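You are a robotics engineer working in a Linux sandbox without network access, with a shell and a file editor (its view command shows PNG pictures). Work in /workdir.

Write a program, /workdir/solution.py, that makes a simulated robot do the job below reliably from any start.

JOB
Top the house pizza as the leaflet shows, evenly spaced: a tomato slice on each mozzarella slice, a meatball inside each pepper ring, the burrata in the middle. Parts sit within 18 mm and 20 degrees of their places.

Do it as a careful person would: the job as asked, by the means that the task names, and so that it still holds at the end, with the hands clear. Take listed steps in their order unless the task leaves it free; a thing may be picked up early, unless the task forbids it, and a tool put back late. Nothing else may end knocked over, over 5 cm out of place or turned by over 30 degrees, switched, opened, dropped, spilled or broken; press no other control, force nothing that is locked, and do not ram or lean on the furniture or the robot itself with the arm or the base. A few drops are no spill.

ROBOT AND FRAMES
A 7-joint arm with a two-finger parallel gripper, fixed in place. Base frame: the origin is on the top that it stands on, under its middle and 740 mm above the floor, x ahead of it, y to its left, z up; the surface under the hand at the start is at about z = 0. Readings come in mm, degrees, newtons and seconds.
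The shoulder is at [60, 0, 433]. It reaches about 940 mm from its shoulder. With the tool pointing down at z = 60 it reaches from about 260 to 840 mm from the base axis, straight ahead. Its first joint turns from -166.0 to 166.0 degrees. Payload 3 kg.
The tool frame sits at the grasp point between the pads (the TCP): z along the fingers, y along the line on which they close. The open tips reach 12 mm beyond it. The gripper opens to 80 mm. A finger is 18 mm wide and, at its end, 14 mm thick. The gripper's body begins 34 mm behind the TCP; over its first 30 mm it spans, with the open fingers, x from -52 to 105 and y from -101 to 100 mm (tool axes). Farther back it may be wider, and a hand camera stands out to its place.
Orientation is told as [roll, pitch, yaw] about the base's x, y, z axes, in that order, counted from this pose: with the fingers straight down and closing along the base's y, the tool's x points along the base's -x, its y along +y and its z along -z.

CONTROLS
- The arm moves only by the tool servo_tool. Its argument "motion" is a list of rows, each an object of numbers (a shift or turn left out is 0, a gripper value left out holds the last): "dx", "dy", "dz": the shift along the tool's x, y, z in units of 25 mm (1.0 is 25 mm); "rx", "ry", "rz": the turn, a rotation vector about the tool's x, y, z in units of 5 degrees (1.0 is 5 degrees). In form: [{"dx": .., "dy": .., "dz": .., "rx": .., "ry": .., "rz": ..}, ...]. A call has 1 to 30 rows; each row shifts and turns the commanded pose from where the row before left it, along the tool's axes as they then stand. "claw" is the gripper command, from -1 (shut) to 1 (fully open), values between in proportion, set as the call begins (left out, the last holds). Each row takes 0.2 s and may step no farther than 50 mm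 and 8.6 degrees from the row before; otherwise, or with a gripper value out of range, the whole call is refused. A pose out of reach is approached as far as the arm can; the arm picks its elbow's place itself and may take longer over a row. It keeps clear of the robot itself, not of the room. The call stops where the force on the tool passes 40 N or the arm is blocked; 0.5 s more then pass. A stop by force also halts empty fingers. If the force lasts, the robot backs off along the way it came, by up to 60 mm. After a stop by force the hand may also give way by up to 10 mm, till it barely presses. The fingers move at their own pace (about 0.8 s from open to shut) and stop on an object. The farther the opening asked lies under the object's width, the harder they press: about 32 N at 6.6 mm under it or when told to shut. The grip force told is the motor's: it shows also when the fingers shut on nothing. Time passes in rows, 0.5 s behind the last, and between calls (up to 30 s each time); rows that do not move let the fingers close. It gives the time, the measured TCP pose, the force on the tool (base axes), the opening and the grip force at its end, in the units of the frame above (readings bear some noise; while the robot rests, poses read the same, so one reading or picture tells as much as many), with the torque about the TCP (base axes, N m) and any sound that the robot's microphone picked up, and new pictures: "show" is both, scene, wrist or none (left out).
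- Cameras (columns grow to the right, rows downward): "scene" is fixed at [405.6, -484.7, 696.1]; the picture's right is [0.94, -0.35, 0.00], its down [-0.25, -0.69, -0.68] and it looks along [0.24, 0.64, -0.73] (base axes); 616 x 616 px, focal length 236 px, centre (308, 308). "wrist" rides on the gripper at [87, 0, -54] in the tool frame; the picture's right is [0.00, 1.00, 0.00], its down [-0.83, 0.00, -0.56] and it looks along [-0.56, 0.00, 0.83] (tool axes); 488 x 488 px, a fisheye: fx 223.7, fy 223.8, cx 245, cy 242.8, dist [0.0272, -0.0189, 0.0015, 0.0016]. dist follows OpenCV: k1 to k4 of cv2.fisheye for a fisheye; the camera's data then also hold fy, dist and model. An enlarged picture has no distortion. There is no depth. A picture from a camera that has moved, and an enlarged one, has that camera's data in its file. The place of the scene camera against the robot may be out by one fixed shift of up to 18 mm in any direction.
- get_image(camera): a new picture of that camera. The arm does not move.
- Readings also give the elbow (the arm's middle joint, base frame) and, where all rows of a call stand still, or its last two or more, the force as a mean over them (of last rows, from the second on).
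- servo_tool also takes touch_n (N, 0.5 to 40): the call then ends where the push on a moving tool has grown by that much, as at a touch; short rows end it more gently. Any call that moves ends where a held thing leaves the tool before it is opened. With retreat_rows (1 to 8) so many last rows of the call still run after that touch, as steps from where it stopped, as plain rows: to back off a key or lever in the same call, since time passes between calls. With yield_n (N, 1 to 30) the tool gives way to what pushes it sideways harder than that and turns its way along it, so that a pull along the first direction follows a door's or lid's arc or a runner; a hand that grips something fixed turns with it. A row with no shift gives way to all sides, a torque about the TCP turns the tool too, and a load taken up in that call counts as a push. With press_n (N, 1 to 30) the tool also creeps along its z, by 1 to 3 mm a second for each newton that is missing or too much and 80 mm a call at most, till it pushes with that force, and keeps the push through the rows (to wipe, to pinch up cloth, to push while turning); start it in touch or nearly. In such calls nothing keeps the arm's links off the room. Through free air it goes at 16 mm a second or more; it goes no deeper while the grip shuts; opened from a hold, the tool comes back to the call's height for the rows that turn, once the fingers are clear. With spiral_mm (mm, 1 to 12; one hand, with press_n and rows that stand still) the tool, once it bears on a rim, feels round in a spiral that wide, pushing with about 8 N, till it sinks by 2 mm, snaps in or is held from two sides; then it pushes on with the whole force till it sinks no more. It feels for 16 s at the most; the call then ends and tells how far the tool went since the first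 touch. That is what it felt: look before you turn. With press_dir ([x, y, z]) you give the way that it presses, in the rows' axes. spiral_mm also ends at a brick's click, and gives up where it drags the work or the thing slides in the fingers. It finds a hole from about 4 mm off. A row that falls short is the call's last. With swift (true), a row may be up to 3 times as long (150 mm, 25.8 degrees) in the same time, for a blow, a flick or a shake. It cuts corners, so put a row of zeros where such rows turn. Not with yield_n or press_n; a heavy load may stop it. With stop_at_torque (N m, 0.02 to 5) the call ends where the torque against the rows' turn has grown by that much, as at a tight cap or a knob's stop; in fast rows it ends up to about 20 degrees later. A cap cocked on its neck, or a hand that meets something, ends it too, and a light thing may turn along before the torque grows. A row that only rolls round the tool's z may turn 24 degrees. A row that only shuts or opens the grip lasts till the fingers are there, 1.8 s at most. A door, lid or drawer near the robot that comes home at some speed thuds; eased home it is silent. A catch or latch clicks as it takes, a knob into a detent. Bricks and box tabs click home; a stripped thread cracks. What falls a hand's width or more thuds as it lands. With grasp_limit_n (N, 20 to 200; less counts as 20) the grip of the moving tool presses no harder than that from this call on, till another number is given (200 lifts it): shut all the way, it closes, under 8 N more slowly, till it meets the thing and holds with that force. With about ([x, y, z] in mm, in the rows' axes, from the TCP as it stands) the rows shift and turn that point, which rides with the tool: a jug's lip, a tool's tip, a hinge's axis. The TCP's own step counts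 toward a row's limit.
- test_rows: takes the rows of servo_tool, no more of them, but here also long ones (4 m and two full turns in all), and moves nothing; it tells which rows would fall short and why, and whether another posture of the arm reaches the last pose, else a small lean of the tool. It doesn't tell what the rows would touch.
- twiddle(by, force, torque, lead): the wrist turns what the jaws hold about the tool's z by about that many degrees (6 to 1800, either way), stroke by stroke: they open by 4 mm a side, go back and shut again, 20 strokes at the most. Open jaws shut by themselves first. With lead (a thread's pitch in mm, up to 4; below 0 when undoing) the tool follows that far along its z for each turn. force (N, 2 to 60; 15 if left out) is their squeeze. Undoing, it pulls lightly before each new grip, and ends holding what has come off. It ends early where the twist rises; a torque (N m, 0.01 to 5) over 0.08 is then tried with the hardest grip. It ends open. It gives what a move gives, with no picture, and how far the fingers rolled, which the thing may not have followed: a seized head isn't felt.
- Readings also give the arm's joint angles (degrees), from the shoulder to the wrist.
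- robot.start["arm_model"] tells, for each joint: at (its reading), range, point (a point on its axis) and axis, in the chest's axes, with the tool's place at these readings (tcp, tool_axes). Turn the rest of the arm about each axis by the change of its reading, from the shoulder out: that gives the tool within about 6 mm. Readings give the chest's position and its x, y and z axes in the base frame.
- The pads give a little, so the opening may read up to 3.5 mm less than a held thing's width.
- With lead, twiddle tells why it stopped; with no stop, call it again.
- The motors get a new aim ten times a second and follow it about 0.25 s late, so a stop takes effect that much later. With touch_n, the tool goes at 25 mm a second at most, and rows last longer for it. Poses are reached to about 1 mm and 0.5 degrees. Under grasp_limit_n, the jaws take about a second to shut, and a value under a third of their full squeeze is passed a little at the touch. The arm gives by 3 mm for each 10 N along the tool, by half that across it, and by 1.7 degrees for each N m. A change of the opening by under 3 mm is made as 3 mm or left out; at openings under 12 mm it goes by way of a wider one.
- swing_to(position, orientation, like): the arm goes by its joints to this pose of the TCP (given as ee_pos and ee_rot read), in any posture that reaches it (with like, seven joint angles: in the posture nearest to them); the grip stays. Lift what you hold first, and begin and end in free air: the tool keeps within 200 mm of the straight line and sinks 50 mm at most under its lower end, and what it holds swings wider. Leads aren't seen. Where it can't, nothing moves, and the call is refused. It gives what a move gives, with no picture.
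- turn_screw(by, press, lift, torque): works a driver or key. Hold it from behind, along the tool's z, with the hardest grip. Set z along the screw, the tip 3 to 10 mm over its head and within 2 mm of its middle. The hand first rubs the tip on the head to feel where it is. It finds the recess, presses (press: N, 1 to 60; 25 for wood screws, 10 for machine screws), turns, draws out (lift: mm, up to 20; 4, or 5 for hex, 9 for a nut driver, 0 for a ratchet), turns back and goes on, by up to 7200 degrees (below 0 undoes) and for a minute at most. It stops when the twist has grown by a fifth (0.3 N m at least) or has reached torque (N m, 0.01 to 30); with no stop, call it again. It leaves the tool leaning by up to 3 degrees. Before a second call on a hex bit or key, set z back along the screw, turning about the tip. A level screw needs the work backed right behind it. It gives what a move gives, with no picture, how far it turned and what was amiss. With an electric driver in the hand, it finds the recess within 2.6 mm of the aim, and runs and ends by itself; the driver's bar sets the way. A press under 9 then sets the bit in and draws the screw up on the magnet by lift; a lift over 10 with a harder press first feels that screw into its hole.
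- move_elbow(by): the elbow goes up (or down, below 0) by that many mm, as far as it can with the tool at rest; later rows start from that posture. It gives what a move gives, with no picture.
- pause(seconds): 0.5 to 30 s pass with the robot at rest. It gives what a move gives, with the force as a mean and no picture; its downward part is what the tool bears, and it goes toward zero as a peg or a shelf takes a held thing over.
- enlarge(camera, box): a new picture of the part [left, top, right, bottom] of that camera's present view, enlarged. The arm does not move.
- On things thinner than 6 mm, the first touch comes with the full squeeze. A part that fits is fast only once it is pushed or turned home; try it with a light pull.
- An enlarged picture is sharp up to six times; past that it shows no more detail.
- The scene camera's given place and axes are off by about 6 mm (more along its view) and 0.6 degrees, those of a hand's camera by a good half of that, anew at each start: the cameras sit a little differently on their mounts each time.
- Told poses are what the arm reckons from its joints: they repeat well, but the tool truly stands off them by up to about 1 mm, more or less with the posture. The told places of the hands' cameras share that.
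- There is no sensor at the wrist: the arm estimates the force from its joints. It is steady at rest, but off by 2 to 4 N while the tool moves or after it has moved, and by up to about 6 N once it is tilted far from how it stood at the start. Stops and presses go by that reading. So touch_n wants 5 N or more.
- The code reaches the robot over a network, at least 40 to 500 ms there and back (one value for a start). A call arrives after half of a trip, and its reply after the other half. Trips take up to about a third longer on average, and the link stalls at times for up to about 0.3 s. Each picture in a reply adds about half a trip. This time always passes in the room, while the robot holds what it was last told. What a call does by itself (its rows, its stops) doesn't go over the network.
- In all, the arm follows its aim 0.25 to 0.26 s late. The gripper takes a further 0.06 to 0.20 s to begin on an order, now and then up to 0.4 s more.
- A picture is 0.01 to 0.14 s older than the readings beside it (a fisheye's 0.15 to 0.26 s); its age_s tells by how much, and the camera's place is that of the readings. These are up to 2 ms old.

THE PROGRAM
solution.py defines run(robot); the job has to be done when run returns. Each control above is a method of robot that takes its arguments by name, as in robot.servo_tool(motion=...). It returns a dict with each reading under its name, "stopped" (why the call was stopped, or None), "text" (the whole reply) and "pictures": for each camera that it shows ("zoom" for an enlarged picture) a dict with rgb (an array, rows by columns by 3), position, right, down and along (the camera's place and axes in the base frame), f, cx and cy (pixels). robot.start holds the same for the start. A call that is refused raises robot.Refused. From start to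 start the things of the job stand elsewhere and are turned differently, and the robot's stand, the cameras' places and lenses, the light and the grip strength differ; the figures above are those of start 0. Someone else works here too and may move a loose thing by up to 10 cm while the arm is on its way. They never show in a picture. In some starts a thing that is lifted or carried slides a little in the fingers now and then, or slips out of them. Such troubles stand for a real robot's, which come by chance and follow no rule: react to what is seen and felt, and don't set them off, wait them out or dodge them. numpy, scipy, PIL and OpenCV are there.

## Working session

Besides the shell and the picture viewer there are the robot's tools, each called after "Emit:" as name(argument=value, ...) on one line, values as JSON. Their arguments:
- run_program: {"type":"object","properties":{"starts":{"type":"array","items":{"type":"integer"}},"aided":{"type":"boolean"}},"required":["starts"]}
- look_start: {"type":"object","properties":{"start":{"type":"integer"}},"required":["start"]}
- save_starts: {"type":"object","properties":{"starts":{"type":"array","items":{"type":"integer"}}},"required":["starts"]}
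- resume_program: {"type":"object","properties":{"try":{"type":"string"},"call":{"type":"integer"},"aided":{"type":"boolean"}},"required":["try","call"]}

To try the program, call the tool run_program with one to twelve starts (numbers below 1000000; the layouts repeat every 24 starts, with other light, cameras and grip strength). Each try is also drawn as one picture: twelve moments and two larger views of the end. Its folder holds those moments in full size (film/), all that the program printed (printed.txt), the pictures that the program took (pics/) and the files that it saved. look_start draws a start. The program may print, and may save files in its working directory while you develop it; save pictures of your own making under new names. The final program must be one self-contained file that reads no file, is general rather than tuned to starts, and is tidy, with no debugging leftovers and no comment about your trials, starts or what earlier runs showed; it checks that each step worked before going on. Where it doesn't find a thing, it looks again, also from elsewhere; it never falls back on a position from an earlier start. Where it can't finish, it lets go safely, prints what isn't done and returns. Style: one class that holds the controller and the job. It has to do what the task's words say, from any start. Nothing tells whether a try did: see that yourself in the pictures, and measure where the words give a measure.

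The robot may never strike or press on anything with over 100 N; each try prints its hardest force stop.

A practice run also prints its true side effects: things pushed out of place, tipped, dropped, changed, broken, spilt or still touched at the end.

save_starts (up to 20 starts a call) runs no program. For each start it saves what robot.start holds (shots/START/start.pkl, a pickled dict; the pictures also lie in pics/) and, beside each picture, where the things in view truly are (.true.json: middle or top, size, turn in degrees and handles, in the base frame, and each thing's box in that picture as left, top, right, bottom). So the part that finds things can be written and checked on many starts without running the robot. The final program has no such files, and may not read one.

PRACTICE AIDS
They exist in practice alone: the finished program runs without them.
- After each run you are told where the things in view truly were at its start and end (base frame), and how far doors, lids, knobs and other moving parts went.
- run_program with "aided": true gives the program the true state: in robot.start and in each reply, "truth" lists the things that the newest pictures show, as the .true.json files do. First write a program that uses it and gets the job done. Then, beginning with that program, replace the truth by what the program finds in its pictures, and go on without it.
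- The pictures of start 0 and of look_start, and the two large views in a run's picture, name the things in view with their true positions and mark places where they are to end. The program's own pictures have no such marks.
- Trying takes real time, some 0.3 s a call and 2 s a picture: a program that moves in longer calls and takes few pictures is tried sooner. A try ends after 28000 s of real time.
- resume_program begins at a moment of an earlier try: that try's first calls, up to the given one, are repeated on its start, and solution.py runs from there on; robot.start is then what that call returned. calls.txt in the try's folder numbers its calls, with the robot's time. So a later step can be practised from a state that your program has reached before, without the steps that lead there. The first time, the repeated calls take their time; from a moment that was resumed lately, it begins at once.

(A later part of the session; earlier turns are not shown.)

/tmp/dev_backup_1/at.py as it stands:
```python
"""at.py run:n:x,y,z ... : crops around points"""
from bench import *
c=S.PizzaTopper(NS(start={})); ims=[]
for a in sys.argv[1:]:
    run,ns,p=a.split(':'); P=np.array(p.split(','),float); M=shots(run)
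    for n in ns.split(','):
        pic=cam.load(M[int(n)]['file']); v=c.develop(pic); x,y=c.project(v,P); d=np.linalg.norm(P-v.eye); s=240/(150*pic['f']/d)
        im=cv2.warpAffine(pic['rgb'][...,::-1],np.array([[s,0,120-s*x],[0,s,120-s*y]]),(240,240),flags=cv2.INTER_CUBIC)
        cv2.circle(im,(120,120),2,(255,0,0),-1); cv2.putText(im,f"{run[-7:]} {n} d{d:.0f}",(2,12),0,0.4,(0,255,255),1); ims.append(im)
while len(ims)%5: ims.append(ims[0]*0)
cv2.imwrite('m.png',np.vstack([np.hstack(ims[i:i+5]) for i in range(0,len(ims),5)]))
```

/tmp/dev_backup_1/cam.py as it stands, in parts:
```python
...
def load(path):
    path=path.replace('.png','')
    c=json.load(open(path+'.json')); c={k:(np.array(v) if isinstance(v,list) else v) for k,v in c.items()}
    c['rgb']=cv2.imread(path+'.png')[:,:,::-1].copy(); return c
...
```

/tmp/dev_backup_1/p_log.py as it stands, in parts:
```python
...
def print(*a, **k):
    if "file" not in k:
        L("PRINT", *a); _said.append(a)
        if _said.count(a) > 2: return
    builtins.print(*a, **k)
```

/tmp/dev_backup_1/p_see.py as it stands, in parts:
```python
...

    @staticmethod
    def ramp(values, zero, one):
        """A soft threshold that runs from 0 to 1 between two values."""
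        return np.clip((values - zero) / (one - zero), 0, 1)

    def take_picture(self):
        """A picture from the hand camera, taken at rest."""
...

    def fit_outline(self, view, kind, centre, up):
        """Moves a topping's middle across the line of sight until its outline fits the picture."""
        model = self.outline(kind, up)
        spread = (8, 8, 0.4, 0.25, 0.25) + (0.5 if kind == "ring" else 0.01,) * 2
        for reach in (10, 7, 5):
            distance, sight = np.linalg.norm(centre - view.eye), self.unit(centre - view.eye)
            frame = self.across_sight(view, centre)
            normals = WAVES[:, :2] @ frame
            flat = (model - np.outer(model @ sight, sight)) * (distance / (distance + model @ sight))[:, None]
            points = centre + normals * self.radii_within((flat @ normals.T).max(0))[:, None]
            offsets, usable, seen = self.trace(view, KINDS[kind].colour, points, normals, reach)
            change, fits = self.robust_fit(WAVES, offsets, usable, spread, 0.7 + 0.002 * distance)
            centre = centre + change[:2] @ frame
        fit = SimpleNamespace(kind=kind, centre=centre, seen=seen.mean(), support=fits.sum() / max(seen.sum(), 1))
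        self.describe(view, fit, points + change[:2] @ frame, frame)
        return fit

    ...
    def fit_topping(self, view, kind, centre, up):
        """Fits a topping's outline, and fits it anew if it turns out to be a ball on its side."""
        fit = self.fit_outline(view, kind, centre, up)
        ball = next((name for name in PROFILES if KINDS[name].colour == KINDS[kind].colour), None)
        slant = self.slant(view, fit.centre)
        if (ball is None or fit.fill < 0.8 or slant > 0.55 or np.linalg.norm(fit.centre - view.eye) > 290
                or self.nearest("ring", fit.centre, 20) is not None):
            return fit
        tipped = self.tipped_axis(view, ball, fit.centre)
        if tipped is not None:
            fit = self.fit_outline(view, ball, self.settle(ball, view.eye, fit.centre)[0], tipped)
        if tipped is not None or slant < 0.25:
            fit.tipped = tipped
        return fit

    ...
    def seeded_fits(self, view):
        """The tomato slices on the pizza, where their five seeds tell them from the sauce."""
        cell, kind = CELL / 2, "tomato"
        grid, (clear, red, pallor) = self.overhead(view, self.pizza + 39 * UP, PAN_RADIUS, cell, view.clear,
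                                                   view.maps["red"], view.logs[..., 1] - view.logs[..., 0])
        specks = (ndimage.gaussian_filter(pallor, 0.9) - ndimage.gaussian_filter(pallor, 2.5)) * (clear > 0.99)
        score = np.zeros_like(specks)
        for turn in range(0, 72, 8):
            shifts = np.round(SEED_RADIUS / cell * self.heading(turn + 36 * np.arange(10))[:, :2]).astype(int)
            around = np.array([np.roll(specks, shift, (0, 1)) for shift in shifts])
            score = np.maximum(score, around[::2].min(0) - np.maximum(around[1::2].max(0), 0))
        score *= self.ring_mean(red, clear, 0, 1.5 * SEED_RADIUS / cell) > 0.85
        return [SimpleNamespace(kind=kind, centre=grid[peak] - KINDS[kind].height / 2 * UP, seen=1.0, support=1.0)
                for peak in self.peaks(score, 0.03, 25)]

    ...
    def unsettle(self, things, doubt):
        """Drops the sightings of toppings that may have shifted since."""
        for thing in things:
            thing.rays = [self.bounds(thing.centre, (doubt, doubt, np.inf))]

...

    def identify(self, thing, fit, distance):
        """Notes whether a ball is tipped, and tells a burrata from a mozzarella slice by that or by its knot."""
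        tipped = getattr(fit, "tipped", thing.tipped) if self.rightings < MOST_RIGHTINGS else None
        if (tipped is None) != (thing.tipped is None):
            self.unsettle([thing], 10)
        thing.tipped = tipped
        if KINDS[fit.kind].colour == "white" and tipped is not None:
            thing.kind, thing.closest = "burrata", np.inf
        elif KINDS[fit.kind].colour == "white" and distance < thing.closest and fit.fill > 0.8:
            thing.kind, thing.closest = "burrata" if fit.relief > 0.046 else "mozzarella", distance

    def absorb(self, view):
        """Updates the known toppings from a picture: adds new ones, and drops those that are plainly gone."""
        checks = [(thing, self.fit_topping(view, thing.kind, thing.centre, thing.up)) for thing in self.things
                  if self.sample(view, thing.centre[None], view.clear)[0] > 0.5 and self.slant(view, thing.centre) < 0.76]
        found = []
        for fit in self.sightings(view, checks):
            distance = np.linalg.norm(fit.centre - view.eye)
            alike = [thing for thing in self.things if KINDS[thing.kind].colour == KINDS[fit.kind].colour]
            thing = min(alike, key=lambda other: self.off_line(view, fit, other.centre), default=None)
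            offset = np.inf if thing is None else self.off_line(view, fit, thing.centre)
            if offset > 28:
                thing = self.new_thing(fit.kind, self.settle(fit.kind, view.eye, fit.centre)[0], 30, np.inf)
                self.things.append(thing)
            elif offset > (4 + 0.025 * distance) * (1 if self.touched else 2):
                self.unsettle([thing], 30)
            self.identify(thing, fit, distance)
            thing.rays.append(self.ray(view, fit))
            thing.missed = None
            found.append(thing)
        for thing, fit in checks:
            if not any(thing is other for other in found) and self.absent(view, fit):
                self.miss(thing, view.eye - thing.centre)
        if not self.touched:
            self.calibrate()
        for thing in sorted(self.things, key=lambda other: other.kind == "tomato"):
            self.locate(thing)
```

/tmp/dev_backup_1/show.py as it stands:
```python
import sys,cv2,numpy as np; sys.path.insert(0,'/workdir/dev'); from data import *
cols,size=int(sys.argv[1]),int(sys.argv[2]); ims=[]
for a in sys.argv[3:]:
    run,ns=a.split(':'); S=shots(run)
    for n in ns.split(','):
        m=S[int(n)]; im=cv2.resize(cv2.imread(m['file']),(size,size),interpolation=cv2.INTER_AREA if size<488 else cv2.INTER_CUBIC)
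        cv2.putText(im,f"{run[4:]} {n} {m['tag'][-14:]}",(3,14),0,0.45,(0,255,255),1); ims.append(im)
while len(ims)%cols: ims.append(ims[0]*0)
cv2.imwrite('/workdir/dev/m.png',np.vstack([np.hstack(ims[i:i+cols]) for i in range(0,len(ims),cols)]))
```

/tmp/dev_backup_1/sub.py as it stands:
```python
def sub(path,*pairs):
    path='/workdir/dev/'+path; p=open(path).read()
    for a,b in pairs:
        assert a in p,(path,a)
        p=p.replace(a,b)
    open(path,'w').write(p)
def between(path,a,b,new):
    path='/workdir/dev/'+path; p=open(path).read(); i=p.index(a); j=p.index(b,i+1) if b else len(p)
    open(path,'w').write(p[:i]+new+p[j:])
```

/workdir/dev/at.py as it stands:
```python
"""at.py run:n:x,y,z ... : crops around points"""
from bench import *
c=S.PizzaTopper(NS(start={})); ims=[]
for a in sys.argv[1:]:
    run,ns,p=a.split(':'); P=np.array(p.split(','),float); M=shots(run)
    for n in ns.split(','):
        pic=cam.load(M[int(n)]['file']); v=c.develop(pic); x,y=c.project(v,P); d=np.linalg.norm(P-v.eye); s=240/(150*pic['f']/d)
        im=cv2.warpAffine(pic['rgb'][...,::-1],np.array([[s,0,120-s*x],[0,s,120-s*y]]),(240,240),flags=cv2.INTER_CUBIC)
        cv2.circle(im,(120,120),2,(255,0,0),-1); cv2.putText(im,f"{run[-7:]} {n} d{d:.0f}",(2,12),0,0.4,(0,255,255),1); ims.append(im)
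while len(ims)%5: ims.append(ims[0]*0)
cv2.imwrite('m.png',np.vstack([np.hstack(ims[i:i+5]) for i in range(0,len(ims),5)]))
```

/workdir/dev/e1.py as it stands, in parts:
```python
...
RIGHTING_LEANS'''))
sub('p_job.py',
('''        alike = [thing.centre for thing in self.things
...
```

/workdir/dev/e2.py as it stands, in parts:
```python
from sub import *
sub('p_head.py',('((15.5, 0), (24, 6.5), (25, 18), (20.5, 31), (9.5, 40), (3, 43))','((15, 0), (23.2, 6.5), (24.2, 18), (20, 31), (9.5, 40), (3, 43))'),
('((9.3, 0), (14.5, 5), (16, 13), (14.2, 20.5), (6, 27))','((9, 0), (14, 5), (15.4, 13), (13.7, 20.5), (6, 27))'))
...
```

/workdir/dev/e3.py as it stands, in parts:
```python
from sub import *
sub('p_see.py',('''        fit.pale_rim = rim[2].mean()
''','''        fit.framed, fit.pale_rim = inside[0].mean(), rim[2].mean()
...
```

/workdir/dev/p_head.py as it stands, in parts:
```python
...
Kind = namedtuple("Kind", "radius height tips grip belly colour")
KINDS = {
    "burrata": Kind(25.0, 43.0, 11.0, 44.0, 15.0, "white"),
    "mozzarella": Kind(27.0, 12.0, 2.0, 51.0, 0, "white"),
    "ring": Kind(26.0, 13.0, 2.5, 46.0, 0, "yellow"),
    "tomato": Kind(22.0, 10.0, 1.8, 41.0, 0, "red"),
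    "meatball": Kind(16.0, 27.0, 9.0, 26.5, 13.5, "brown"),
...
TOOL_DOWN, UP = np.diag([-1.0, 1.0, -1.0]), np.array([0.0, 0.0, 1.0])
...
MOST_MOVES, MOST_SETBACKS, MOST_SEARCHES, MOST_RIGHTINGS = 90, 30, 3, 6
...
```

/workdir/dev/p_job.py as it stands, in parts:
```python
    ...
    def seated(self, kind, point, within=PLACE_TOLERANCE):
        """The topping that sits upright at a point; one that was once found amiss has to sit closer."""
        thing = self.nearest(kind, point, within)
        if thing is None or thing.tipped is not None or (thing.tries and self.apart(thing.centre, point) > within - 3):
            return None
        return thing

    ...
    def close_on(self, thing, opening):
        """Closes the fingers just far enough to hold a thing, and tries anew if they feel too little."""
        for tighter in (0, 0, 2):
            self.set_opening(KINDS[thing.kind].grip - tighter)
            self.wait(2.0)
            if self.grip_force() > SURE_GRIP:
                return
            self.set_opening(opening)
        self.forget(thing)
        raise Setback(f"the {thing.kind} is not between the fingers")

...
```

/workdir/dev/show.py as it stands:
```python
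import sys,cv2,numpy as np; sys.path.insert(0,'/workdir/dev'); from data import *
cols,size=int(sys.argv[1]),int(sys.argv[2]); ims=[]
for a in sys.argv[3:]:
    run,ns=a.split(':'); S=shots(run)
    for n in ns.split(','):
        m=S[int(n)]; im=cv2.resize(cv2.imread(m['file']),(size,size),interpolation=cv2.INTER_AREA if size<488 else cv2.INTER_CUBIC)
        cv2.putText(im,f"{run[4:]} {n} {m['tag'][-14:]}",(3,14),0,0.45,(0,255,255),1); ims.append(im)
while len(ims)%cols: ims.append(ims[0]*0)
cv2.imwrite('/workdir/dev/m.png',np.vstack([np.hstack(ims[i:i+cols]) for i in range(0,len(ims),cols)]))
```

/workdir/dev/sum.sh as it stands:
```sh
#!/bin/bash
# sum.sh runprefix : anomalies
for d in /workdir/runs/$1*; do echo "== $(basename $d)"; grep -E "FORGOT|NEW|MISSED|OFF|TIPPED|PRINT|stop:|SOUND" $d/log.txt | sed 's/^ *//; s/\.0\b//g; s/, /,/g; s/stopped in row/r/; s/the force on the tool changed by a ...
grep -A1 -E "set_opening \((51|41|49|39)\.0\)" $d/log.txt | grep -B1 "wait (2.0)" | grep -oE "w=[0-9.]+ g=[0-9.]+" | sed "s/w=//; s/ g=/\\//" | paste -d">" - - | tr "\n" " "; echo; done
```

Emit:
run_program(starts=[18,19,20,21,23,0], aided=true)

```text
start 18: the program ran to its end; ended at 684 s after 412 calls; force stops 0; side effects: none; picture: runs/026_start18/film.png
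truly, at the start (base frame, mm): mozzarella slice middle [397.0, 166.0, 18.0], turned 157.0 degrees; mozzarella slice middle [317.0, 205.0, 18.0], turned 170.0 degrees; mozzarella slice middle [229.0, 206.0, 18.0], turned 129.0 degrees; vine tomato slice middle [474.0, 126.0, 11.0], turned 163.0 degrees; vine tomato slice middle [317.0, 119.0, 17.0], turned 17.0 degrees; vine tomato slice middle [229.0, 118.0, 17.0], turned -129.0 degrees; yellow pepper ring middle [405.0, 597.0, 19.0], turned -133.0 degrees; yellow pepper ring middle [317.0, 596.0, 19.0], turned -50.0 degrees; yellow pepper ring middle [229.0, 598.0, 19.0], turned 87.0 degrees; beef meatball middle [493.0, 652.0, 14.0], turned -146.0 degrees; beef meatball middle [337.0, 678.0, 26.0], turned -13.0 degrees; beef meatball middle [272.0, 672.0, 26.0], turned -120.0 degrees; burrata middle [166.0, 673.0, 34.0], turned -57.0 degrees; sauced pizza middle [305.0, 400.0, 21.0], turned 90.0 degrees; topping board middle [300.0, 400.0, 6.0], turned 90.0 degrees
truly, at the end (base frame, mm): mozzarella slice middle [234.0, 400.0, 29.0], turned 111.0 degrees; mozzarella slice middle [341.0, 337.0, 29.0], turned -154.0 degrees; mozzarella slice middle [341.0, 463.0, 29.0], turned 131.0 degrees; vine tomato slice middle [341.0, 337.0, 40.0], turned 158.0 degrees; vine tomato slice middle [341.0, 463.0, 40.0], turned 19.0 degrees; vine tomato slice middle [234.0, 400.0, 40.0], turned -124.0 degrees; yellow pepper ring middle [269.0, 462.0, 30.0], turned -102.0 degrees; yellow pepper ring middle [377.0, 400.0, 30.0], turned 34.0 degrees; yellow pepper ring middle [269.0, 337.0, 30.0], turned 42.0 degrees; beef meatball middle [376.0, 400.0, 37.0], turned -147.0 degrees; beef meatball middle [268.0, 336.0, 37.0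], turned -14.0 degrees; beef meatball middle [268.0, 462.0, 37.0], turned -123.0 degrees; burrata middle [306.0, 400.0, 45.0], turned -57.0 degrees; sauced pizza middle [305.0, 400.0, 21.0], turned 90.0 degrees; topping board middle [300.0, 400.0, 6.0], turned 90.0 degrees; house pizza leaflet middle [13.0, 467.0, 133.0], turned 88.0 degrees
Setback: the mozzarella is not between the fingers.
The pizza is topped.
END bu1 mo1 mo1 mo1 ri1 ri0 ri0 to1 to1 to1 me2 me1 me1 t 683.5 cpu 35

start 19: the program ran to its end; ended at 714 s after 430 calls; force stops 0; side effects: none; picture: runs/026_start19/film.png
truly, at the start (base frame, mm): mozzarella slice middle [508.0, 473.0, 6.0], turned -27.0 degrees; mozzarella slice middle [267.0, 305.0, 18.0], turned 170.0 degrees; mozzarella slice middle [179.0, 306.0, 18.0], turned 129.0 degrees; vine tomato slice middle [546.0, 313.0, 5.0], turned -11.0 degrees; vine tomato slice middle [267.0, 219.0, 17.0], turned 17.0 degrees; vine tomato slice middle [179.0, 180.0, 17.0], turned 106.0 degrees; yellow pepper ring middle [355.0, 697.0, 19.0], turned -133.0 degrees; yellow pepper ring middle [267.0, 696.0, 19.0], turned -50.0 degrees; yellow pepper ring middle [132.0, 707.0, 19.0], turned -112.0 degrees; beef meatball middle [448.0, 700.0, 14.0], turned -169.0 degrees; beef meatball middle [287.0, 778.0, 26.0], turned -13.0 degrees; beef meatball middle [207.0, 763.0, 26.0], turned -98.0 degrees; burrata middle [124.0, 791.0, 34.0], turned 38.0 degrees; sauced pizza middle [255.0, 500.0, 21.0], turned 90.0 degrees; topping board middle [250.0, 500.0, 6.0], turned 90.0 degrees
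truly, at the end (base frame, mm): mozzarella slice middle [184.0, 501.0, 29.0], turned -79.0 degrees; mozzarella slice middle [291.0, 439.0, 29.0], turned -177.0 degrees; mozzarella slice middle [291.0, 563.0, 29.0], turned 116.0 degrees; vine tomato slice middle [290.0, 563.0, 40.0], turned -12.0 degrees; vine tomato slice middle [183.0, 501.0, 40.0], turned 4.0 degrees; vine tomato slice middle [291.0, 438.0, 40.0], turned 85.0 degrees; yellow pepper ring middle [219.0, 437.0, 30.0], turned -170.0 degrees; yellow pepper ring middle [327.0, 500.0, 30.0], turned 26.0 degrees; yellow pepper ring middle [218.0, 565.0, 30.0], turned -128.0 degrees; beef meatball middle [327.0, 500.0, 37.0], turned -167.0 degrees; beef meatball middle [218.0, 564.0, 37.0], turned 5.0 degrees; beef meatball middle [220.0, 438.0, 37.0], turned -99.0 degrees; burrata middle [254.0, 499.0, 45.0], turned 35.0 degrees; sauced pizza middle [255.0, 500.0, 21.0], turned 90.0 degrees; topping board middle [250.0, 500.0, 6.0], turned 90.0 degrees; house pizza leaflet middle [-42.0, 533.0, 133.0], turned 89.0 degrees
Setback: the mozzarella is not between the fingers.
Setback: a mozzarella is not to be found.
The pizza is topped.
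END bu1 mo1 mo1 mo1 ri1 ri0 ri3 to1 to0 to1 me1 me0 me2 t 713.6 cpu 42

start 20: the program ran to its end; ended at 636 s after 377 calls; force stops 0; side effects: none; picture: runs/026_start20/film.png
truly, at the start (base frame, mm): mozzarella slice middle [477.0, 258.0, 12.0], turned 126.0 degrees; mozzarella slice middle [317.0, 255.0, 18.0], turned 170.0 degrees; mozzarella slice middle [229.0, 256.0, 18.0], turned 129.0 degrees; vine tomato slice middle [392.0, 220.0, 17.0], turned 171.0 degrees; vine tomato slice middle [326.0, 133.0, 17.0], turned -63.0 degrees; vine tomato slice middle [253.0, 151.0, 17.0], turned 136.0 degrees; yellow pepper ring middle [405.0, 647.0, 19.0], turned -133.0 degrees; yellow pepper ring middle [317.0, 646.0, 19.0], turned -50.0 degrees; yellow pepper ring middle [229.0, 648.0, 19.0], turned 87.0 degrees; beef meatball middle [500.0, 595.0, 14.0], turned 179.0 degrees; beef meatball middle [337.0, 728.0, 26.0], turned -13.0 degrees; beef meatball middle [215.0, 736.0, 26.0], turned -171.0 degrees; burrata middle [128.0, 734.0, 27.0], turned -77.0 degrees; sauced pizza middle [305.0, 450.0, 21.0], turned 90.0 degrees; topping board middle [300.0, 450.0, 6.0], turned 90.0 degrees
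truly, at the end (base frame, mm): mozzarella slice middle [233.0, 450.0, 29.0], turned 127.0 degrees; mozzarella slice middle [340.0, 512.0, 29.0], turned 173.0 degrees; mozzarella slice middle [340.0, 387.0, 29.0], turned 142.0 degrees; vine tomato slice middle [338.0, 388.0, 40.0], turned 176.0 degrees; vine tomato slice middle [340.0, 512.0, 40.0], turned -46.0 degrees; vine tomato slice middle [232.0, 450.0, 40.0], turned 125.0 degrees; yellow pepper ring middle [376.0, 451.0, 30.0], turned 137.0 degrees; yellow pepper ring middle [268.0, 387.0, 30.0], turned -86.0 degrees; yellow pepper ring middle [268.0, 511.0, 30.0], turned 102.0 degrees; beef meatball middle [374.0, 451.0, 37.0], turned 157.0 degrees; beef meatball middle [269.0, 512.0, 37.0], turned -15.0 degrees; beef meatball middle [267.0, 387.0, 37.0], turned -174.0 degrees; burrata middle [303.0, 450.0, 45.0], turned -75.0 degrees; sauced pizza middle [305.0, 450.0, 21.0], turned 90.0 degrees; topping board middle [300.0, 450.0, 6.0], turned 90.0 degrees; house pizza leaflet middle [-21.0, 601.0, 133.0], turned 96.0 degrees
The pizza is topped.
END bu2 mo0 mo1 mo1 ri1 ri1 ri2 to1 to3 to1 me2 me3 me0 t 636.1 cpu 36

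start 21: the program ran to its end; ended at 781 s after 397 calls; force stops 0; side effects: none; picture: runs/026_start21/film.png
truly, at the start (base frame, mm): mozzarella slice middle [533.0, 477.0, 6.0], turned 130.0 degrees; mozzarella slice middle [317.0, 255.0, 18.0], turned 170.0 degrees; mozzarella slice middle [229.0, 256.0, 18.0], turned 129.0 degrees; vine tomato slice middle [614.0, 358.0, 5.0], turned 159.0 degrees; vine tomato slice middle [307.0, 136.0, 17.0], turned 27.0 degrees; vine tomato slice middle [229.0, 168.0, 17.0], turned -129.0 degrees; yellow pepper ring middle [405.0, 647.0, 19.0], turned -133.0 degrees; yellow pepper ring middle [317.0, 646.0, 19.0], turned -49.0 degrees; yellow pepper ring middle [229.0, 648.0, 19.0], turned 87.0 degrees; beef meatball middle [477.0, 588.0, 14.0], turned -62.0 degrees; beef meatball middle [337.0, 728.0, 26.0], turned -13.0 degrees; beef meatball middle [261.0, 751.0, 26.0], turned -136.0 degrees; burrata middle [182.0, 723.0, 34.0], turned -112.0 degrees
truly, at the end (base frame, mm): mozzarella slice middle [341.0, 512.0, 29.0], turned 134.0 degrees; mozzarella slice middle [232.0, 450.0, 29.0], turned 119.0 degrees; mozzarella slice middle [341.0, 388.0, 29.0], turned 142.0 degrees; vine tomato slice middle [339.0, 512.0, 40.0], turned 159.0 degrees; vine tomato slice middle [340.0, 388.0, 40.0], turned 51.0 degrees; vine tomato slice middle [232.0, 450.0, 40.0], turned -132.0 degrees; yellow pepper ring middle [269.0, 513.0, 30.0], turned -102.0 degrees; yellow pepper ring middle [268.0, 387.0, 30.0], turned -86.0 degrees; yellow pepper ring middle [377.0, 451.0, 30.0], turned 163.0 degrees; beef meatball middle [268.0, 387.0, 37.0], turned -59.0 degrees; beef meatball middle [268.0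, 513.0, 37.0], turned -13.0 degrees; beef meatball middle [377.0, 452.0, 37.0], turned -135.0 degrees; burrata middle [305.0, 450.0, 45.0], turned -111.0 degrees; sauced pizza middle [305.0, 450.0, 21.0], turned 90.0 degrees; topping board middle [300.0, 450.0, 6.0], turned 90.0 degrees; house pizza leaflet middle [24.0, 487.0, 133.0], turned 91.0 degrees
The pizza is topped.
END bu0 mo1 mo0 mo0 ri1 ri1 ri1 to1 to1 to2 me1 me2 me1 t 780.4 cpu 36

start 23: the program ran to its end; ended at 825 s after 455 calls; force stops 0; side effects: none; picture: runs/026_start23/film.png
truly, at the start (base frame, mm): mozzarella slice middle [405.0, 38.0, 16.0], turned -164.0 degrees; mozzarella slice middle [298.0, 133.0, 18.0], turned 125.0 degrees; mozzarella slice middle [237.0, 196.0, 18.0], turned 84.0 degrees; vine tomato slice middle [592.0, 111.0, 5.0], turned -57.0 degrees; vine tomato slice middle [222.0, 72.0, 17.0], turned -104.0 degrees; vine tomato slice middle [175.0, 134.0, 17.0], turned -174.0 degrees; yellow pepper ring middle [638.0, 348.0, 19.0], turned -178.0 degrees; yellow pepper ring middle [575.0, 410.0, 19.0], turned -94.0 degrees; yellow pepper ring middle [482.0, 498.0, 19.0], turned -80.0 degrees; beef meatball middle [742.0, 357.0, 14.0], turned 96.0 degrees; beef meatball middle [647.0, 453.0, 26.0], turned -58.0 degrees; beef meatball middle [618.0, 499.0, 26.0], turned 129.0 degrees; burrata middle [537.0, 569.0, 34.0], turned 173.0 degrees; house pizza leaflet middle [201.0, 464.0, 133.0], turned 47.0 degrees; sauced pizza middle [428.0, 279.0, 21.0], turned 45.0 degrees; topping board middle [424.0, 283.0, 6.0], turned 45.0 degrees
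truly, at the end (base frame, mm): mozzarella slice middle [377.0, 329.0, 29.0], turned -165.0 degrees; mozzarella slice middle [498.0, 298.0, 29.0], turned 107.0 degrees; mozzarella slice middle [409.0, 210.0, 29.0], turned 86.0 degrees; vine tomato slice middle [377.0, 329.0, 40.0], turned -89.0 degrees; vine tomato slice middle [409.0, 210.0, 40.0], turned -105.0 degrees; vine tomato slice middle [497.0, 298.0, 40.0], turned -176.0 degrees; yellow pepper ring middle [479.0, 228.0, 30.0], turned -100.0 degrees; yellow pepper ring middle [358.0, 260.0, 30.0], turned -145.0 degrees; yellow pepper ring middle [445.0, 348.0, 30.0], turned -84.0 degrees; beef meatball middle [478.0, 227.0, 37.0], turned 98.0 degrees; beef meatball middle [445.0, 349.0, 37.0], turned -62.0 degrees; beef meatball middle [357.0, 261.0, 37.0], turned 126.0 degrees; burrata middle [428.0, 280.0, 45.0], turned 175.0 degrees; sauced pizza middle [428.0, 279.0, 21.0], turned 45.0 degrees; topping board middle [424.0, 283.0, 6.0], turned 45.0 degrees; house pizza leaflet middle [201.0, 464.0, 133.0], turned 47.0 degrees
Setback: the ring is not between the fingers.
Setback: there is no room to take the tomato.
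Setback: there is no room to take the tomato.
Setback: the burrata is not between the fingers.
Setback: the tomato is not as it seemed.
The pizza is topped.
END bu1 mo1 mo1 mo1 ri1 ri0 ri2 to1 to1 to1 me2 me1 me2 t 825.0 cpu 55

start 0: the program ran to its end; ended at 296 s after 181 calls; force stops 0; side effects: none; picture: runs/026_start0/film.png
truly, at the start (base frame, mm): mozzarella slice middle [537.0, 364.0, 6.0], turned -149.0 degrees; mozzarella slice middle [317.0, 205.0, 18.0], turned 170.0 degrees; mozzarella slice middle [229.0, 206.0, 18.0], turned 129.0 degrees; vine tomato slice middle [452.0, 152.0, 17.0], turned -106.0 degrees; vine tomato slice middle [317.0, 119.0, 17.0], turned 17.0 degrees; vine tomato slice middle [229.0, 118.0, 17.0], turned -129.0 degrees; yellow pepper ring middle [405.0, 597.0, 19.0], turned -133.0 degrees; yellow pepper ring middle [317.0, 596.0, 19.0], turned -50.0 degrees; yellow pepper ring middle [229.0, 598.0, 19.0], turned 87.0 degrees; beef meatball middle [486.0, 647.0, 14.0], turned -62.0 degrees; beef meatball middle [342.0, 689.0, 26.0], turned 108.0 degrees; beef meatball middle [257.0, 716.0, 26.0], turned -139.0 degrees; burrata middle [167.0, 675.0, 34.0], turned 138.0 degrees; house pizza leaflet middle [110.0, 384.0, 150.0], turned 103.0 degrees; sauced pizza middle [305.0, 400.0, 21.0], turned 90.0 degrees; topping board middle [300.0, 400.0, 6.0], turned 90.0 degrees
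truly, at the end (base frame, mm): mozzarella slice middle [342.0, 460.0, 29.0], turned -150.0 degrees; mozzarella slice middle [340.0, 336.0, 29.0], turned 174.0 degrees; mozzarella slice middle [229.0, 206.0, 18.0], turned 129.0 degrees; vine tomato slice middle [452.0, 152.0, 17.0], turned -106.0 degrees; vine tomato slice middle [317.0, 119.0, 17.0], turned 17.0 degrees; vine tomato slice middle [229.0, 118.0, 17.0], turned -129.0 degrees; yellow pepper ring middle [317.0, 596.0, 19.0], turned -50.0 degrees; yellow pepper ring middle [229.0, 598.0, 19.0], turned 87.0 degrees; beef meatball middle [342.0, 689.0, 26.0], turned 108.0 degrees; beef meatball middle [257.0, 716.0, 26.0], turned -139.0 degrees; burrata middle [307.0, 399.0, 45.0], turned 135.0 degrees
Setback: a mozzarella is not to be found.
Setback: a mozzarella is not to be found.
Not done: mozzarella, ring, tomato, meatball
END bu2 mo124 mo1 mo1 ri264 ri200 ri143 to281 to215 to328 me360 me271 me239 t 295.5 cpu 27
```

```bash
cd /workdir/runs; ls | tail -7; ../dev/sum.sh 026 120 22
```

```text
025_start17
026_start0
026_start18
026_start19
026_start20
026_start21
026_start23
== 026_start0
PRINT Setback: a mozzarella is not to be found.
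PRINT Not done: mozzarella,ring,tomato,meatball
50.4/1.4>50.4/0.4 50.4/1.4>50.4/1.1 
== 026_start18
OFF <tomato [477.1,123,5]> err [3.1,-3,-6,18]
OFF <tomato [477.1,122.6,5]> err [3.1,-3.4,-6,18]
OFF <tomato [475,124.4,5]> err [1,-1.6,-6,18]
PRINT Setback: the mozzarella is not between the fingers.
OFF <tomato [476.3,126.6,5]> err [2.3,0.6,-6,18]
NEW <mozzarella [386.5,220.7,18]> err [-0.5,1.7,0,0]
OFF <tomato [475.2,126,5]> err [1.2,0,-6,18]
OFF <tomato [475.2,125.8,5]> err [1.2,-0.2,-6,18]
OFF <tomato [474.9,125.8,5]> err [0.9,-0.2,-6,18]
OFF <tomato [474.8,126.3,5]> err [0.8,0.3,-6,18]
PRINT The pizza is topped.
50.8/0.7>50.8/0.7 50.8/0.0>50.8/0.0 50.8/0.1>50.8/0.1 48.8/0.1>48.8/0.1 51.2/1.4>51.2/0.6 51.2/1.1>50.8/1.4 40.9/3.5>40.3/1.8 34.6/9.4>40.9/0.3 41.2/0.9>41.2/0.9 
== 026_start19
PRINT Setback: the mozzarella is not between the fingers.
PRINT Setback: a mozzarella is not to be found.
NEW <mozzarella [547.1,544.9,6]> err [0.1,1.9,-0,0]
PRINT The pizza is topped.
51.0/1.1>51.0/1.0 51.0/0.0>51.0/0.1 51.0/0.0>51.0/0.1 48.9/0.2>48.9/0.0 51.3/1.2>51.3/0.8 50.2/0.9>50.2/1.7 41.3/1.1>41.3/1.1 40.5/7.1>41.0/1.6 41.6/0.6>41.3/0.5 
== 026_start20
PRINT The pizza is topped.
50.6/1.4>50.6/0.7 50.2/0.6>50.2/1.3 49.9/1.0>49.9/1.6 39.4/3.3>41.0/0.8 40.0/1.2>40.0/1.1 39.7/1.8>39.7/2.0 
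== 026_start21
PRINT The pizza is topped.
51.8/1.2>51.2/1.1 51.5/1.2>51.5/1.4 51.2/2.0>50.9/0.7 41.0/0.5>41.0/1.3 41.6/1.1>41.0/0.8 41.6/1.5>41.6/0.7 
== 026_start23
PRINT Setback: the ring is not between the fingers.
NEW <ring [651.8,395.6,18.5]> err [-3.2,0.6,-0.5,0]
TIPPED <burrata [488.1,298.2,47.2]> [-0.9,-0.4,0] err [60.1,18.2,2.2,0]
MISSED <tomato [498.9,300.5,28]> err [1.9,2.5,-12,0]
TIPPED <burrata [497.6,302.2,47.2]> [-0.9,-0.4,0] err [69.6,22.2,2.2,0]
OFF <tomato [494.8,299,28]> err [-2.2,1,-12,0]
TIPPED <burrata [496.4,300.8,47.2]> [-0.9,-0.4,0] err [68.4,20.8,2.2,0]
OFF <tomato [495.2,299.5,28]> err [-1.8,1.5,-12,0]
PRINT Setback: there is no room to take the tomato.
TIPPED <burrata [496,300.4,47.2]> [-0.9,-0.4,0] err [68,20.4,2.2,0]
OFF <tomato [495.3,299.8,28]> err [-1.7,1.8,-12,0]
TIPPED <burrata [495.8,300.2,47.2]> [-0.9,-0.4,0] err [67.8,20.2,2.2,0]
PRINT Setback: there is no room to take the tomato.
TIPPED <burrata [495.8,300,47.2]> [-0.9,-0.4,0] err [67.8,20,2.2,0]
TIPPED <burrata [495.8,299.9,47.2]> [-0.9,-0.4,0] err [67.8,19.9,2.2,0]
TIPPED <burrata [483.5,294.4,47.2]> [-0.9,-0.4,0] err [55.5,14.4,2.2,0]
PRINT Setback: the burrata is not between the fingers.
NEW <mozzarella [495.9,299.5,29]> err [-2.1,1.5,0,0]
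PRINT Setback: the tomato is not as it seemed.
PRINT The pizza is topped.
48.0/27.7>51.5/0.8 49.9/0.9>49.9/1.0 51.1/1.2>51.1/0.8 40.2/1.9>40.2/1.2 39.4/2.5>39.4/2.2 39.8/1.8>39.8/0.9 
```

```bash
cd /workdir/runs; for d in 019* 020* 021*; do echo "== $d"; grep -hE "REPEAT|GRIP|TEST|TRY" $d/log.txt | cut -c1-150 | head -7; done; grep -n -B14 -A3 "TIPPED" 026_start23/log.txt | head -24 | cut -c1-150
```

```text
== 019_start14
== 020_start14
== 021_start14
465-   route ([615.5, 499.7, 117.9, 74.9, 0.2, 0.0], [356.8, 261.7, 134.5, 72.0, -0.1, 0.0]) -> ([356.8, 261.7, 134.5, 72.0, -0.1, 0.0]) cpu=0.0
466-   check_hold () -> None cpu=0.0 w=28.9 g=15.2 F=[2.1, -0.3, 0.4]
467-      picture 62 put/look [357.0, 261.9, 134.5, 71.9, 0.0, -0.1]
468-   plan_release ((< [356.3, 261.3, 29.5]>)) -> [356.4, 261.7, 49.5, 72.0, -0.1, 0.0] cpu=0.0
469-   route ([357.0, 261.9, 134.5, 71.9, 0.0, -0.1], [356.4, 261.5, 134.5, 72.0, -0.1, 0.0]) -> ([356.4, 261.5, 134.5, 72.0, -0.1, 0.0]) cpu=0.0
470-   check_hold () -> None cpu=0.0 w=28.9 g=15.3 F=[2.0, -0.2, 1.2]
471-   lower ([356.4, 261.7, 49.5, 72.0, -0.1, 0.0]) -> 1.5 cpu=0.0 w=28.9 g=15.2 F=[0.9, -0.3, 0.2] j=[44, 35, 1, 148, 17, -3, -44]
472-   set_opening (39.0) -> None cpu=0.0 w=38.6 g=0.2 F=[0.6, -0.3, 0.4]
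473-  > look_at ([356.2, 262.2, 36.5]) t=730.9
474-    route ([356.4, 262.0, 110.3, 72.3, 0.0, 0.4], [371.3, 347.9, 172.5, 80.0, 0.0, 0.0]) -> ([371.3, 347.9, 172.5, 80.0, 0.0, 0.0]) cpu=0.0
475-      picture 63 put/look_at/look [372.0, 348.1, 172.8, 79.8, -0.1, 0.0]
476- > look_at ([426.3, 279.9, 23.0], 107.0) t=733.5
477-   route ([372.0, 348.1, 172.8, 79.8, -0.1, 0.0], [441.4, 365.6, 229.0, 80.0, 0.0, 0.0]) -> ([441.4, 365.6, 229.0, 80.0, 0.0, 0.0]) cpu=0.0
478-      picture 64 look_at/look [440.6, 365.2, 229.0, 79.8, -0.1, 0.0]
479:        TIPPED <burrata [488.1, 298.2, 47.2]> [-0.9, -0.4, 0.0] err [60.1, 18.2, 2.2, 0.0]
480-        MISSED <tomato [498.9, 300.5, 28.0]> err [1.9, 2.5, -12.0, 0.0]
481-  > look_at ([498.9, 300.5, 28.0]) t=736.6
482-    route ([440.6, 365.2, 229.0, 79.8, -0.1, 0.0], [526.8, 408.3, 144.0, 80.0, 0.0, 0.0]) -> ([526.8, 408.3, 144.0, 80.0, 0.0, 0.0]) cpu=0.0
483-      picture 65 clear_doubts/look_at/look [527.0, 408.3, 143.7, 80.2, -0.1, 0.0]
484:        TIPPED <burrata [497.6, 302.2, 47.2]> [-0.9, -0.4, 0.0] err [69.6, 22.2, 2.2, 0.0]
485-        OFF <tomato [494.8, 299.0, 28.0]> err [-2.2, 1.0, -12.0, 0.0]
486-  plan_grasp (<burrata [497.6, 302.2, 47.2]>) -> (26.5, [497.6, 302.2, 54.4, 22.5, -26.0, 0.0], 64.0) cpu=0.1
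487-  plan_grasp (<tomato [494.8, 299.0, 28.0]>) -> (inf, None, None) cpu=1.6
488- > pick (<tomato [494.8, 299.0, 28.0]>) t=739.9grep: 019_start14/log.txt: No such file or directory
grep: 020_start14/log.txt: No such file or directory
grep: 021_start14/log.txt: No such file or directory
```

```bash
cd /workdir/dev; python3 at.py 026_start23:63,64,65,66:497,298,35; for d in ../runs/019* ../runs/020* ../runs/021*; do echo "== $d"; head -c 900 $d/printed.txt; done
```

```text
== ../runs/019_start14
['stopped', 'text', 'every row is in reach', 'pictures'] every row is in reach
['stopped', 'text', 'taken', 'pictures'] taken
0 392.6:32.5/13.3 None:None/None None:None/None None:None/None None:None/None None:None/None 395.1:39.0/0.5 396.3:58.0/0.1
1 397.8:37.0/1.5 None:None/None None:None/None None:None/None None:None/None None:None/None 400.4:38.5/0.9 401.4:58.5/0.0
2 402.6:37.5/1.6 403.7:37.2/1.4 404.8:37.2/1.2 405.9:37.2/1.4 407.1:37.2/1.4 408.2:37.2/1.3 409.8:37.2/1.0 411.0:58.2/0.1
3 412.0:37.5/3.4 413.1:37.2/1.8 414.2:37.2/1.6 415.4:37.2/1.4 416.5:37.2/1.0 417.6:37.2/1.2 419.2:37.2/1.2 420.2:58.2/0.1
4 421.4:37.2/1.9 422.5:37.2/1.6 423.6:37.2/1.4 424.8:37.2/1.5 425.9:37.2/1.3 427.0:37.2/1.7 428.6:37.2/1.6 429.8:58.2/0.0
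5 430.8:37.5/2.3 431.9:37.2/1.2 433.1:37.2/1.1 434.2:37.2/1.1 435.3:37.2/1.5 436.4:37.2/1.0 438.0:37.2/1.8 439.2:58.2/0.0
== ../runs/020_start14
49 392.1:49.2/0.0
46 393.4:46.2/0.0
42.9 394.7:43.2/0.2 395.8:43.2/0.5 397.0:43.2/0.7
39.8 397.9:38.0/2.6 399.1:39.2/19.5 400.2:40.2/0.0
[[44.0, 44.0, 10.0], [44.0, 44.0, 10.0], [44.0, 44.0, 10.0]]
50 402.3:50.2/0.1
47 403.6:47.2/0.1
44 404.9:44.2/0.2 406.1:44.2/0.0 407.2:44.2/0.0
41 408.5:41.2/0.1 409.6:41.2/0.1 410.7:41.2/0.0
[[44.0, 44.0, 10.0], [44.0, 44.0, 10.0], [44.0, 44.0, 10.0]]
46 412.8:46.2/0.0
40 414.6:41.0/0.1 415.7:41.0/0.0 416.9:41.0/0.0
[[44.0, 44.0, 10.0], [44.0, 44.0, 10.0], [44.0, 44.0, 10.0]]
39 419.1:39.0/0.5 420.3:39.0/0.6 421.4:39.0/1.1
[[44.0, 44.0, 10.0], [44.0, 44.0, 10.0], [44.0, 44.0, 10.0]]
== ../runs/021_start14
39.5 393.1:39.5/1.6 394.3:39.5/1.4 395.4:39.5/2.0 396.6:39.5/1.1 397.7:39.5/1.7
39.5 400.7:39.5/1.1 401.8:39.5/1.7 402.9:39.5/1.6 404.0:39.5/1.2 405.1:39.5/1.5
37 408.4:37.0/3.2 409.6:37.0/3.3 410.7:37.0/3.2 411.8:37.0/3.1 412.9:37.0/3.6
time_s: 408.4
ee_pos: [717.7, 438.0, 25.9]
ee_rot: [0.0, 8.1, -165.0]
contact_force: [-0.6, -1.5, -2.0]
torque: [0.18, -0.22, -0.04]
width: 37.0
grasp_force: 3.2
joint angles: [30.7, 82.4, 6.6, 46.3, -12.8, 44.2, -155.3]
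elbow: [334.0, 173.9, 394.0]
joints allow a turn about the tool's z of: [290.0, -60.0]
chest position: [-0.0, -0.0, 432.9]
chest axes: [[1.0, 0.0, 0.0], [0.0, 1.0, 0.0], [0.0, 0.0, 1.0]]
stopped in row 1: the held thing left the tool; the commanded pose is now the measured one
```

View /workdir/dev/m.png

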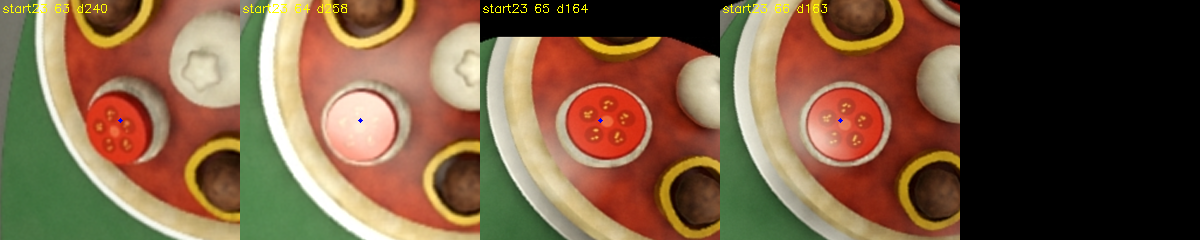

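```bash
cd /workdir/dev; python3 - <<'E'
from sub import *
between('p_see.py','    def identify(self, thing, fit, distance):','    def absorb(self, view):','''    def identify(self, thing, fit, distance):
        """Notes whether a ball is tipped, and tells a burrata from a mozzarella slice by that or by its knot."""
        tipped = None if self.rightings >= MOST_RIGHTINGS else fit.tipped if fit.tilt_known else thing.tipped
        if KINDS[fit.kind].colour == "white":
            burrata = self.seated("burrata", self.pizza)
            if fit.fill < 0.8 or not (burrata is None or burrata is thing):
                thing.kind, tipped = "mozzarella", None
            elif tipped is not None:
                thing.kind, thing.closest = "burrata", np.inf
            elif distance < thing.closest:
                thing.kind, thing.closest = "burrata" if fit.relief > 0.046 else "mozzarella", distance
        if (tipped is None) != (thing.tipped is None):
            self.unsettle([thing], 10)
        thing.tipped = tipped

''')
sub('p_see.py',
('''        fit = SimpleNamespace(kind=kind, centre=centre, seen=seen.mean(), support=fits.sum() / max(seen.sum(), 1))
''','''        fit = self.new_fit(kind, centre, seen.mean(), fits.sum() / max(seen.sum(), 1))
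'''),
('''    def fit_outline(self, view, kind, centre, up):''','''    @staticmethod
    def new_fit(kind, centre, seen, support):
        """A topping in one picture: the share of its outline that is in view, and the share of that which fits."""
        return SimpleNamespace(kind=kind, centre=centre, seen=seen, support=support, tipped=None, tilt_known=False)

    def fit_outline(self, view, kind, centre, up):'''),
('''        if tipped is not None or slant < 0.25:
            fit.tipped = tipped
''','''        fit.tipped, fit.tilt_known = tipped, tipped is not None or slant < 0.25
'''),
('''        return [SimpleNamespace(kind=kind, centre=grid[peak] - KINDS[kind].height / 2 * UP, seen=1.0, support=1.0)
''','''        return [self.new_fit(kind, grid[peak] - KINDS[kind].height / 2 * UP, 1.0, 1.0)
'''))
sub('p_head.py',('Kind(22.0, 10.0, 1.8, 41.0, 0, "red")','Kind(22.0, 10.0, 1.8, 41.4, 0, "red")'))
sub('p_job.py',('for tighter in (0, 0, 2):','for tighter in (0, 0.5, 1.8):'))
E
sed -i 's/(51|41|49|39)\\.0/(51.0|50.5|49.2|41.4|40.9|39.6)/' sum.sh; cat replay.py | head -50; python3 - <<'E'
import json,glob
for s in (0,24,48,72,96):
    T={}
    for f in glob.glob(f'/workdir/shots/{s}/pics/*.true.json'):
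        d=json.load(open(f)); d=d if isinstance(d,list) else d.get('things',d)
        for t in d:
            if 'leaflet' in t['name'] or 'mozz' in t['name']: T[(t['name'][:9],tuple(t['centre']))]=(t.get('turn',t.get('yaw')),t.get('tilt'))
    print(s,T)
E
```

```text
"""Replays the pictures of a run through the perception and compares with the truth."""
from bench import *
import multiprocessing as mp
def work(run):
    k,M=known(run); c=S.PizzaTopper(NS(start={})); out=[]; E=[]
    c.board=NS(centre=k.board.centre+[10,-12,0],yaw=k.board.yaw+2)
    SV=[m for m in M if m['tag']=='survey'][:4]; t0=time.time()
    c.map_out([cam.load(m['file']) for m in SV]); world=[]
    for m in SV:
        for t in things(m):
            if not any(c.apart(t.centre,w.centre)<5 for w in world): world.append(t)
    def compare(world,n,limit):
        for t in c.things:
            d=[c.apart(t.centre,w.centre) if w.kind==t.kind else 999 for w in world]+[999]
            if min(d)>limit: out.append(f"{n}:false {t.kind} {t.centre.round()} {min(d):.0f}")
        for w in world:
            if c.nearest(w.kind,w.centre,limit) is None: out.append(f"{n}:missing {w.kind} {w.centre}")
    compare(world,'survey',7)
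    err=np.array([c.nearest(w.kind,w.centre,7).centre-w.centre for w in world if c.nearest(w.kind,w.centre,7)])
    head=f"{run[-11:]} {time.time()-t0:.0f}s n={len(c.things)} mean {err.mean(0).round(1)} max {np.abs(err).max(0).round(1)} board {(c.board.centre-k.board.centre)[:2].round(1)} {c.wrap(c.board.yaw-k.board.yaw,180):.1f} pizza {(c.pizza-k.pizza)[:2].round(1)} mount {c.mount_error.round(2)}"
    last=None; t0=time.time(); n=0
    for m in M[SV[-1]['n']+1:]:
        c.reading=m; p,A=c.tool_frame(); T=things(m); h=m['held']
        if h and not any(t.kind==h['kind'] and np.linalg.norm(t.centre-p-A@h['offset'])<16 for t in T):
            if c.held is None and last_t is not None: c.things=[t for t in c.things if t is not last_t]
            c.held=None; continue
        if h and c.held is None:
            off=np.array(h['offset']); c.held=NS(kind=h['kind'],offset=off,outline=off+c.outline(h['kind'],A@h['up'])@A)
            c.things=[t for t in c.things if t is not last_t]; c.touched=True; c.unsettle(c.things,1.5)
        if not h and c.held is not None:
            if 'put' in m['tag']:
                t=min([t for t in T if t.kind==c.held.kind],key=lambda t:c.apart(t.centre,p+A@S.CAMERA)); c.unsettle(c.things,1.5); c.things.append(c.new_thing(t.kind,t.centre+[1.5,-1.5,0],6,0))
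            c.held=None
        if p[2]<60 or 'survey' in m['tag'] or (last is not None and np.linalg.norm(p-last)<8 and h): continue
        last=p; before=list(c.things); piz=c.pizza
        c.take_picture=lambda:cam.load(m['file']); c.look(); n+=1
        if piz is not c.pizza: out.append(f"{m['n']}:pizza {c.pizza-k.pizza}")
        if h: T=[t for t in T if np.linalg.norm(t.centre-p-A@h['offset'])>16]
        dist=lambda t:min([c.apart(t.centre,w.centre) for w in T if w.kind==t.kind]+[999])
        for t in before:
            if not any(t is o for o in c.things) and dist(t)<10: out.append(f"{m['n']}:dropped {t.kind} {t.centre.round()}")
        for t in c.things:
            if not any(t is o for o in before): out.append(f"{m['n']}:{'FALSE' if dist(t)>8 else 'new'} {t.kind} {t.centre.round()}")
            elif t.tipped is not None and not getattr(t,'toldt',0): t.toldt=1; out.append(f"{m['n']}:TIPPED {t.kind} {t.centre.round()} {t.tipped.round(2)}")
            elif dist(t)<20:
                w=min([w for w in T if w.kind==t.kind],key=lambda w:c.apart(t.centre,w.centre))
                if np.linalg.norm(t.centre-w.centre)>4.5 and not getattr(t,'told',0): t.told=1; out.append(f"{m['n']}:off {t.kind} {t.centre.round()} {(t.centre-w.centre).round()}")
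        if m['tag']=='pick/look':
            tip=p+A[:,2]*85; last_t=min(c.things,key=lambda t:np.linalg.norm(t.centre-tip))
            w=min([w for w in T if w.kind==last_t.kind] or T,key=lambda w:c.apart(last_t.centre,w.centre)); e=last_t.centre-w.centre; y=np.radians(c.pose()[3])
0 {('mozzarell', (537.0, 364.0, 6.0)): (-149.0, 0), ('mozzarell', (317.0, 205.0, 18.0)): (170.0, 0), ('mozzarell', (229.0, 206.0, 18.0)): (129.0, 0), ('house piz', (110.0, 384.0, 150.0)): (103.0, 12)}
24 {('mozzarell', (537.0, 364.0, 6.0)): (-149.0, 0), ('mozzarell', (317.0, 205.0, 18.0)): (170.0, 0), ('mozzarell', (229.0, 206.0, 18.0)): (129.0, 0), ('house piz', (110.0, 384.0, 150.0)): (103.0, 12)}
48 {('mozzarell', (537.0, 364.0, 6.0)): (-149.0, 0), ('mozzarell', (317.0, 205.0, 18.0)): (170.0, 0), ('mozzarell', (229.0, 206.0, 18.0)): (129.0, 0), ('house piz', (110.0, 384.0, 150.0)): (103.0, 12)}
72 {('mozzarell', (537.0, 364.0, 6.0)): (-149.0, 0), ('mozzarell', (317.0, 205.0, 18.0)): (170.0, 0), ('mozzarell', (229.0, 206.0, 18.0)): (129.0, 0), ('house piz', (110.0, 384.0, 150.0)): (103.0, 12)}
96 {('mozzarell', (537.0, 364.0, 6.0)): (-149.0, 0), ('mozzarell', (317.0, 205.0, 18.0)): (170.0, 0), ('mozzarell', (229.0, 206.0, 18.0)): (129.0, 0), ('house piz', (110.0, 384.0, 150.0)): (103.0, 12)}
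```

```bash
cd /workdir/dev; grep -E "MAP|^  <" ../runs/026_start0/log.txt | cut -c1-600; python3 show.py 3 400 026_start0:1,2,3,4,5,6; ls ../runs/026_start0/pics | wc -l
```

```text
  MAP board [300.9, 398.9, 0.0] 90.0 pizza [305.1, 398.7, 0.0] leaflet [230.2, 409.0, 40.5] [102.6, -0.3, -12.0] top 180 mount [0.3, -3.0, 1.7, -0.1, 0.1, -0.0] {'mozzarella': -1}
  <mozzarella [317.2, 203.6, 18.0]> <mozzarella [537.7, 362.2, 6.0]> <tomato [229.7, 118.0, 17.0]> <tomato [317.2, 119.2, 17.0]> <tomato [454.2, 151.0, 17.0]> <burrata [168.7, 672.2, 33.5]> <ring [316.5, 593.2, 18.5]> <ring [229.2, 596.1, 18.5]> <ring [404.5, 593.7, 18.5]> <meatball [257.4, 714.7, 25.5]> <meatball [485.5, 645.0, 13.5]> <meatball [342.4, 686.1, 25.5]>
92
```

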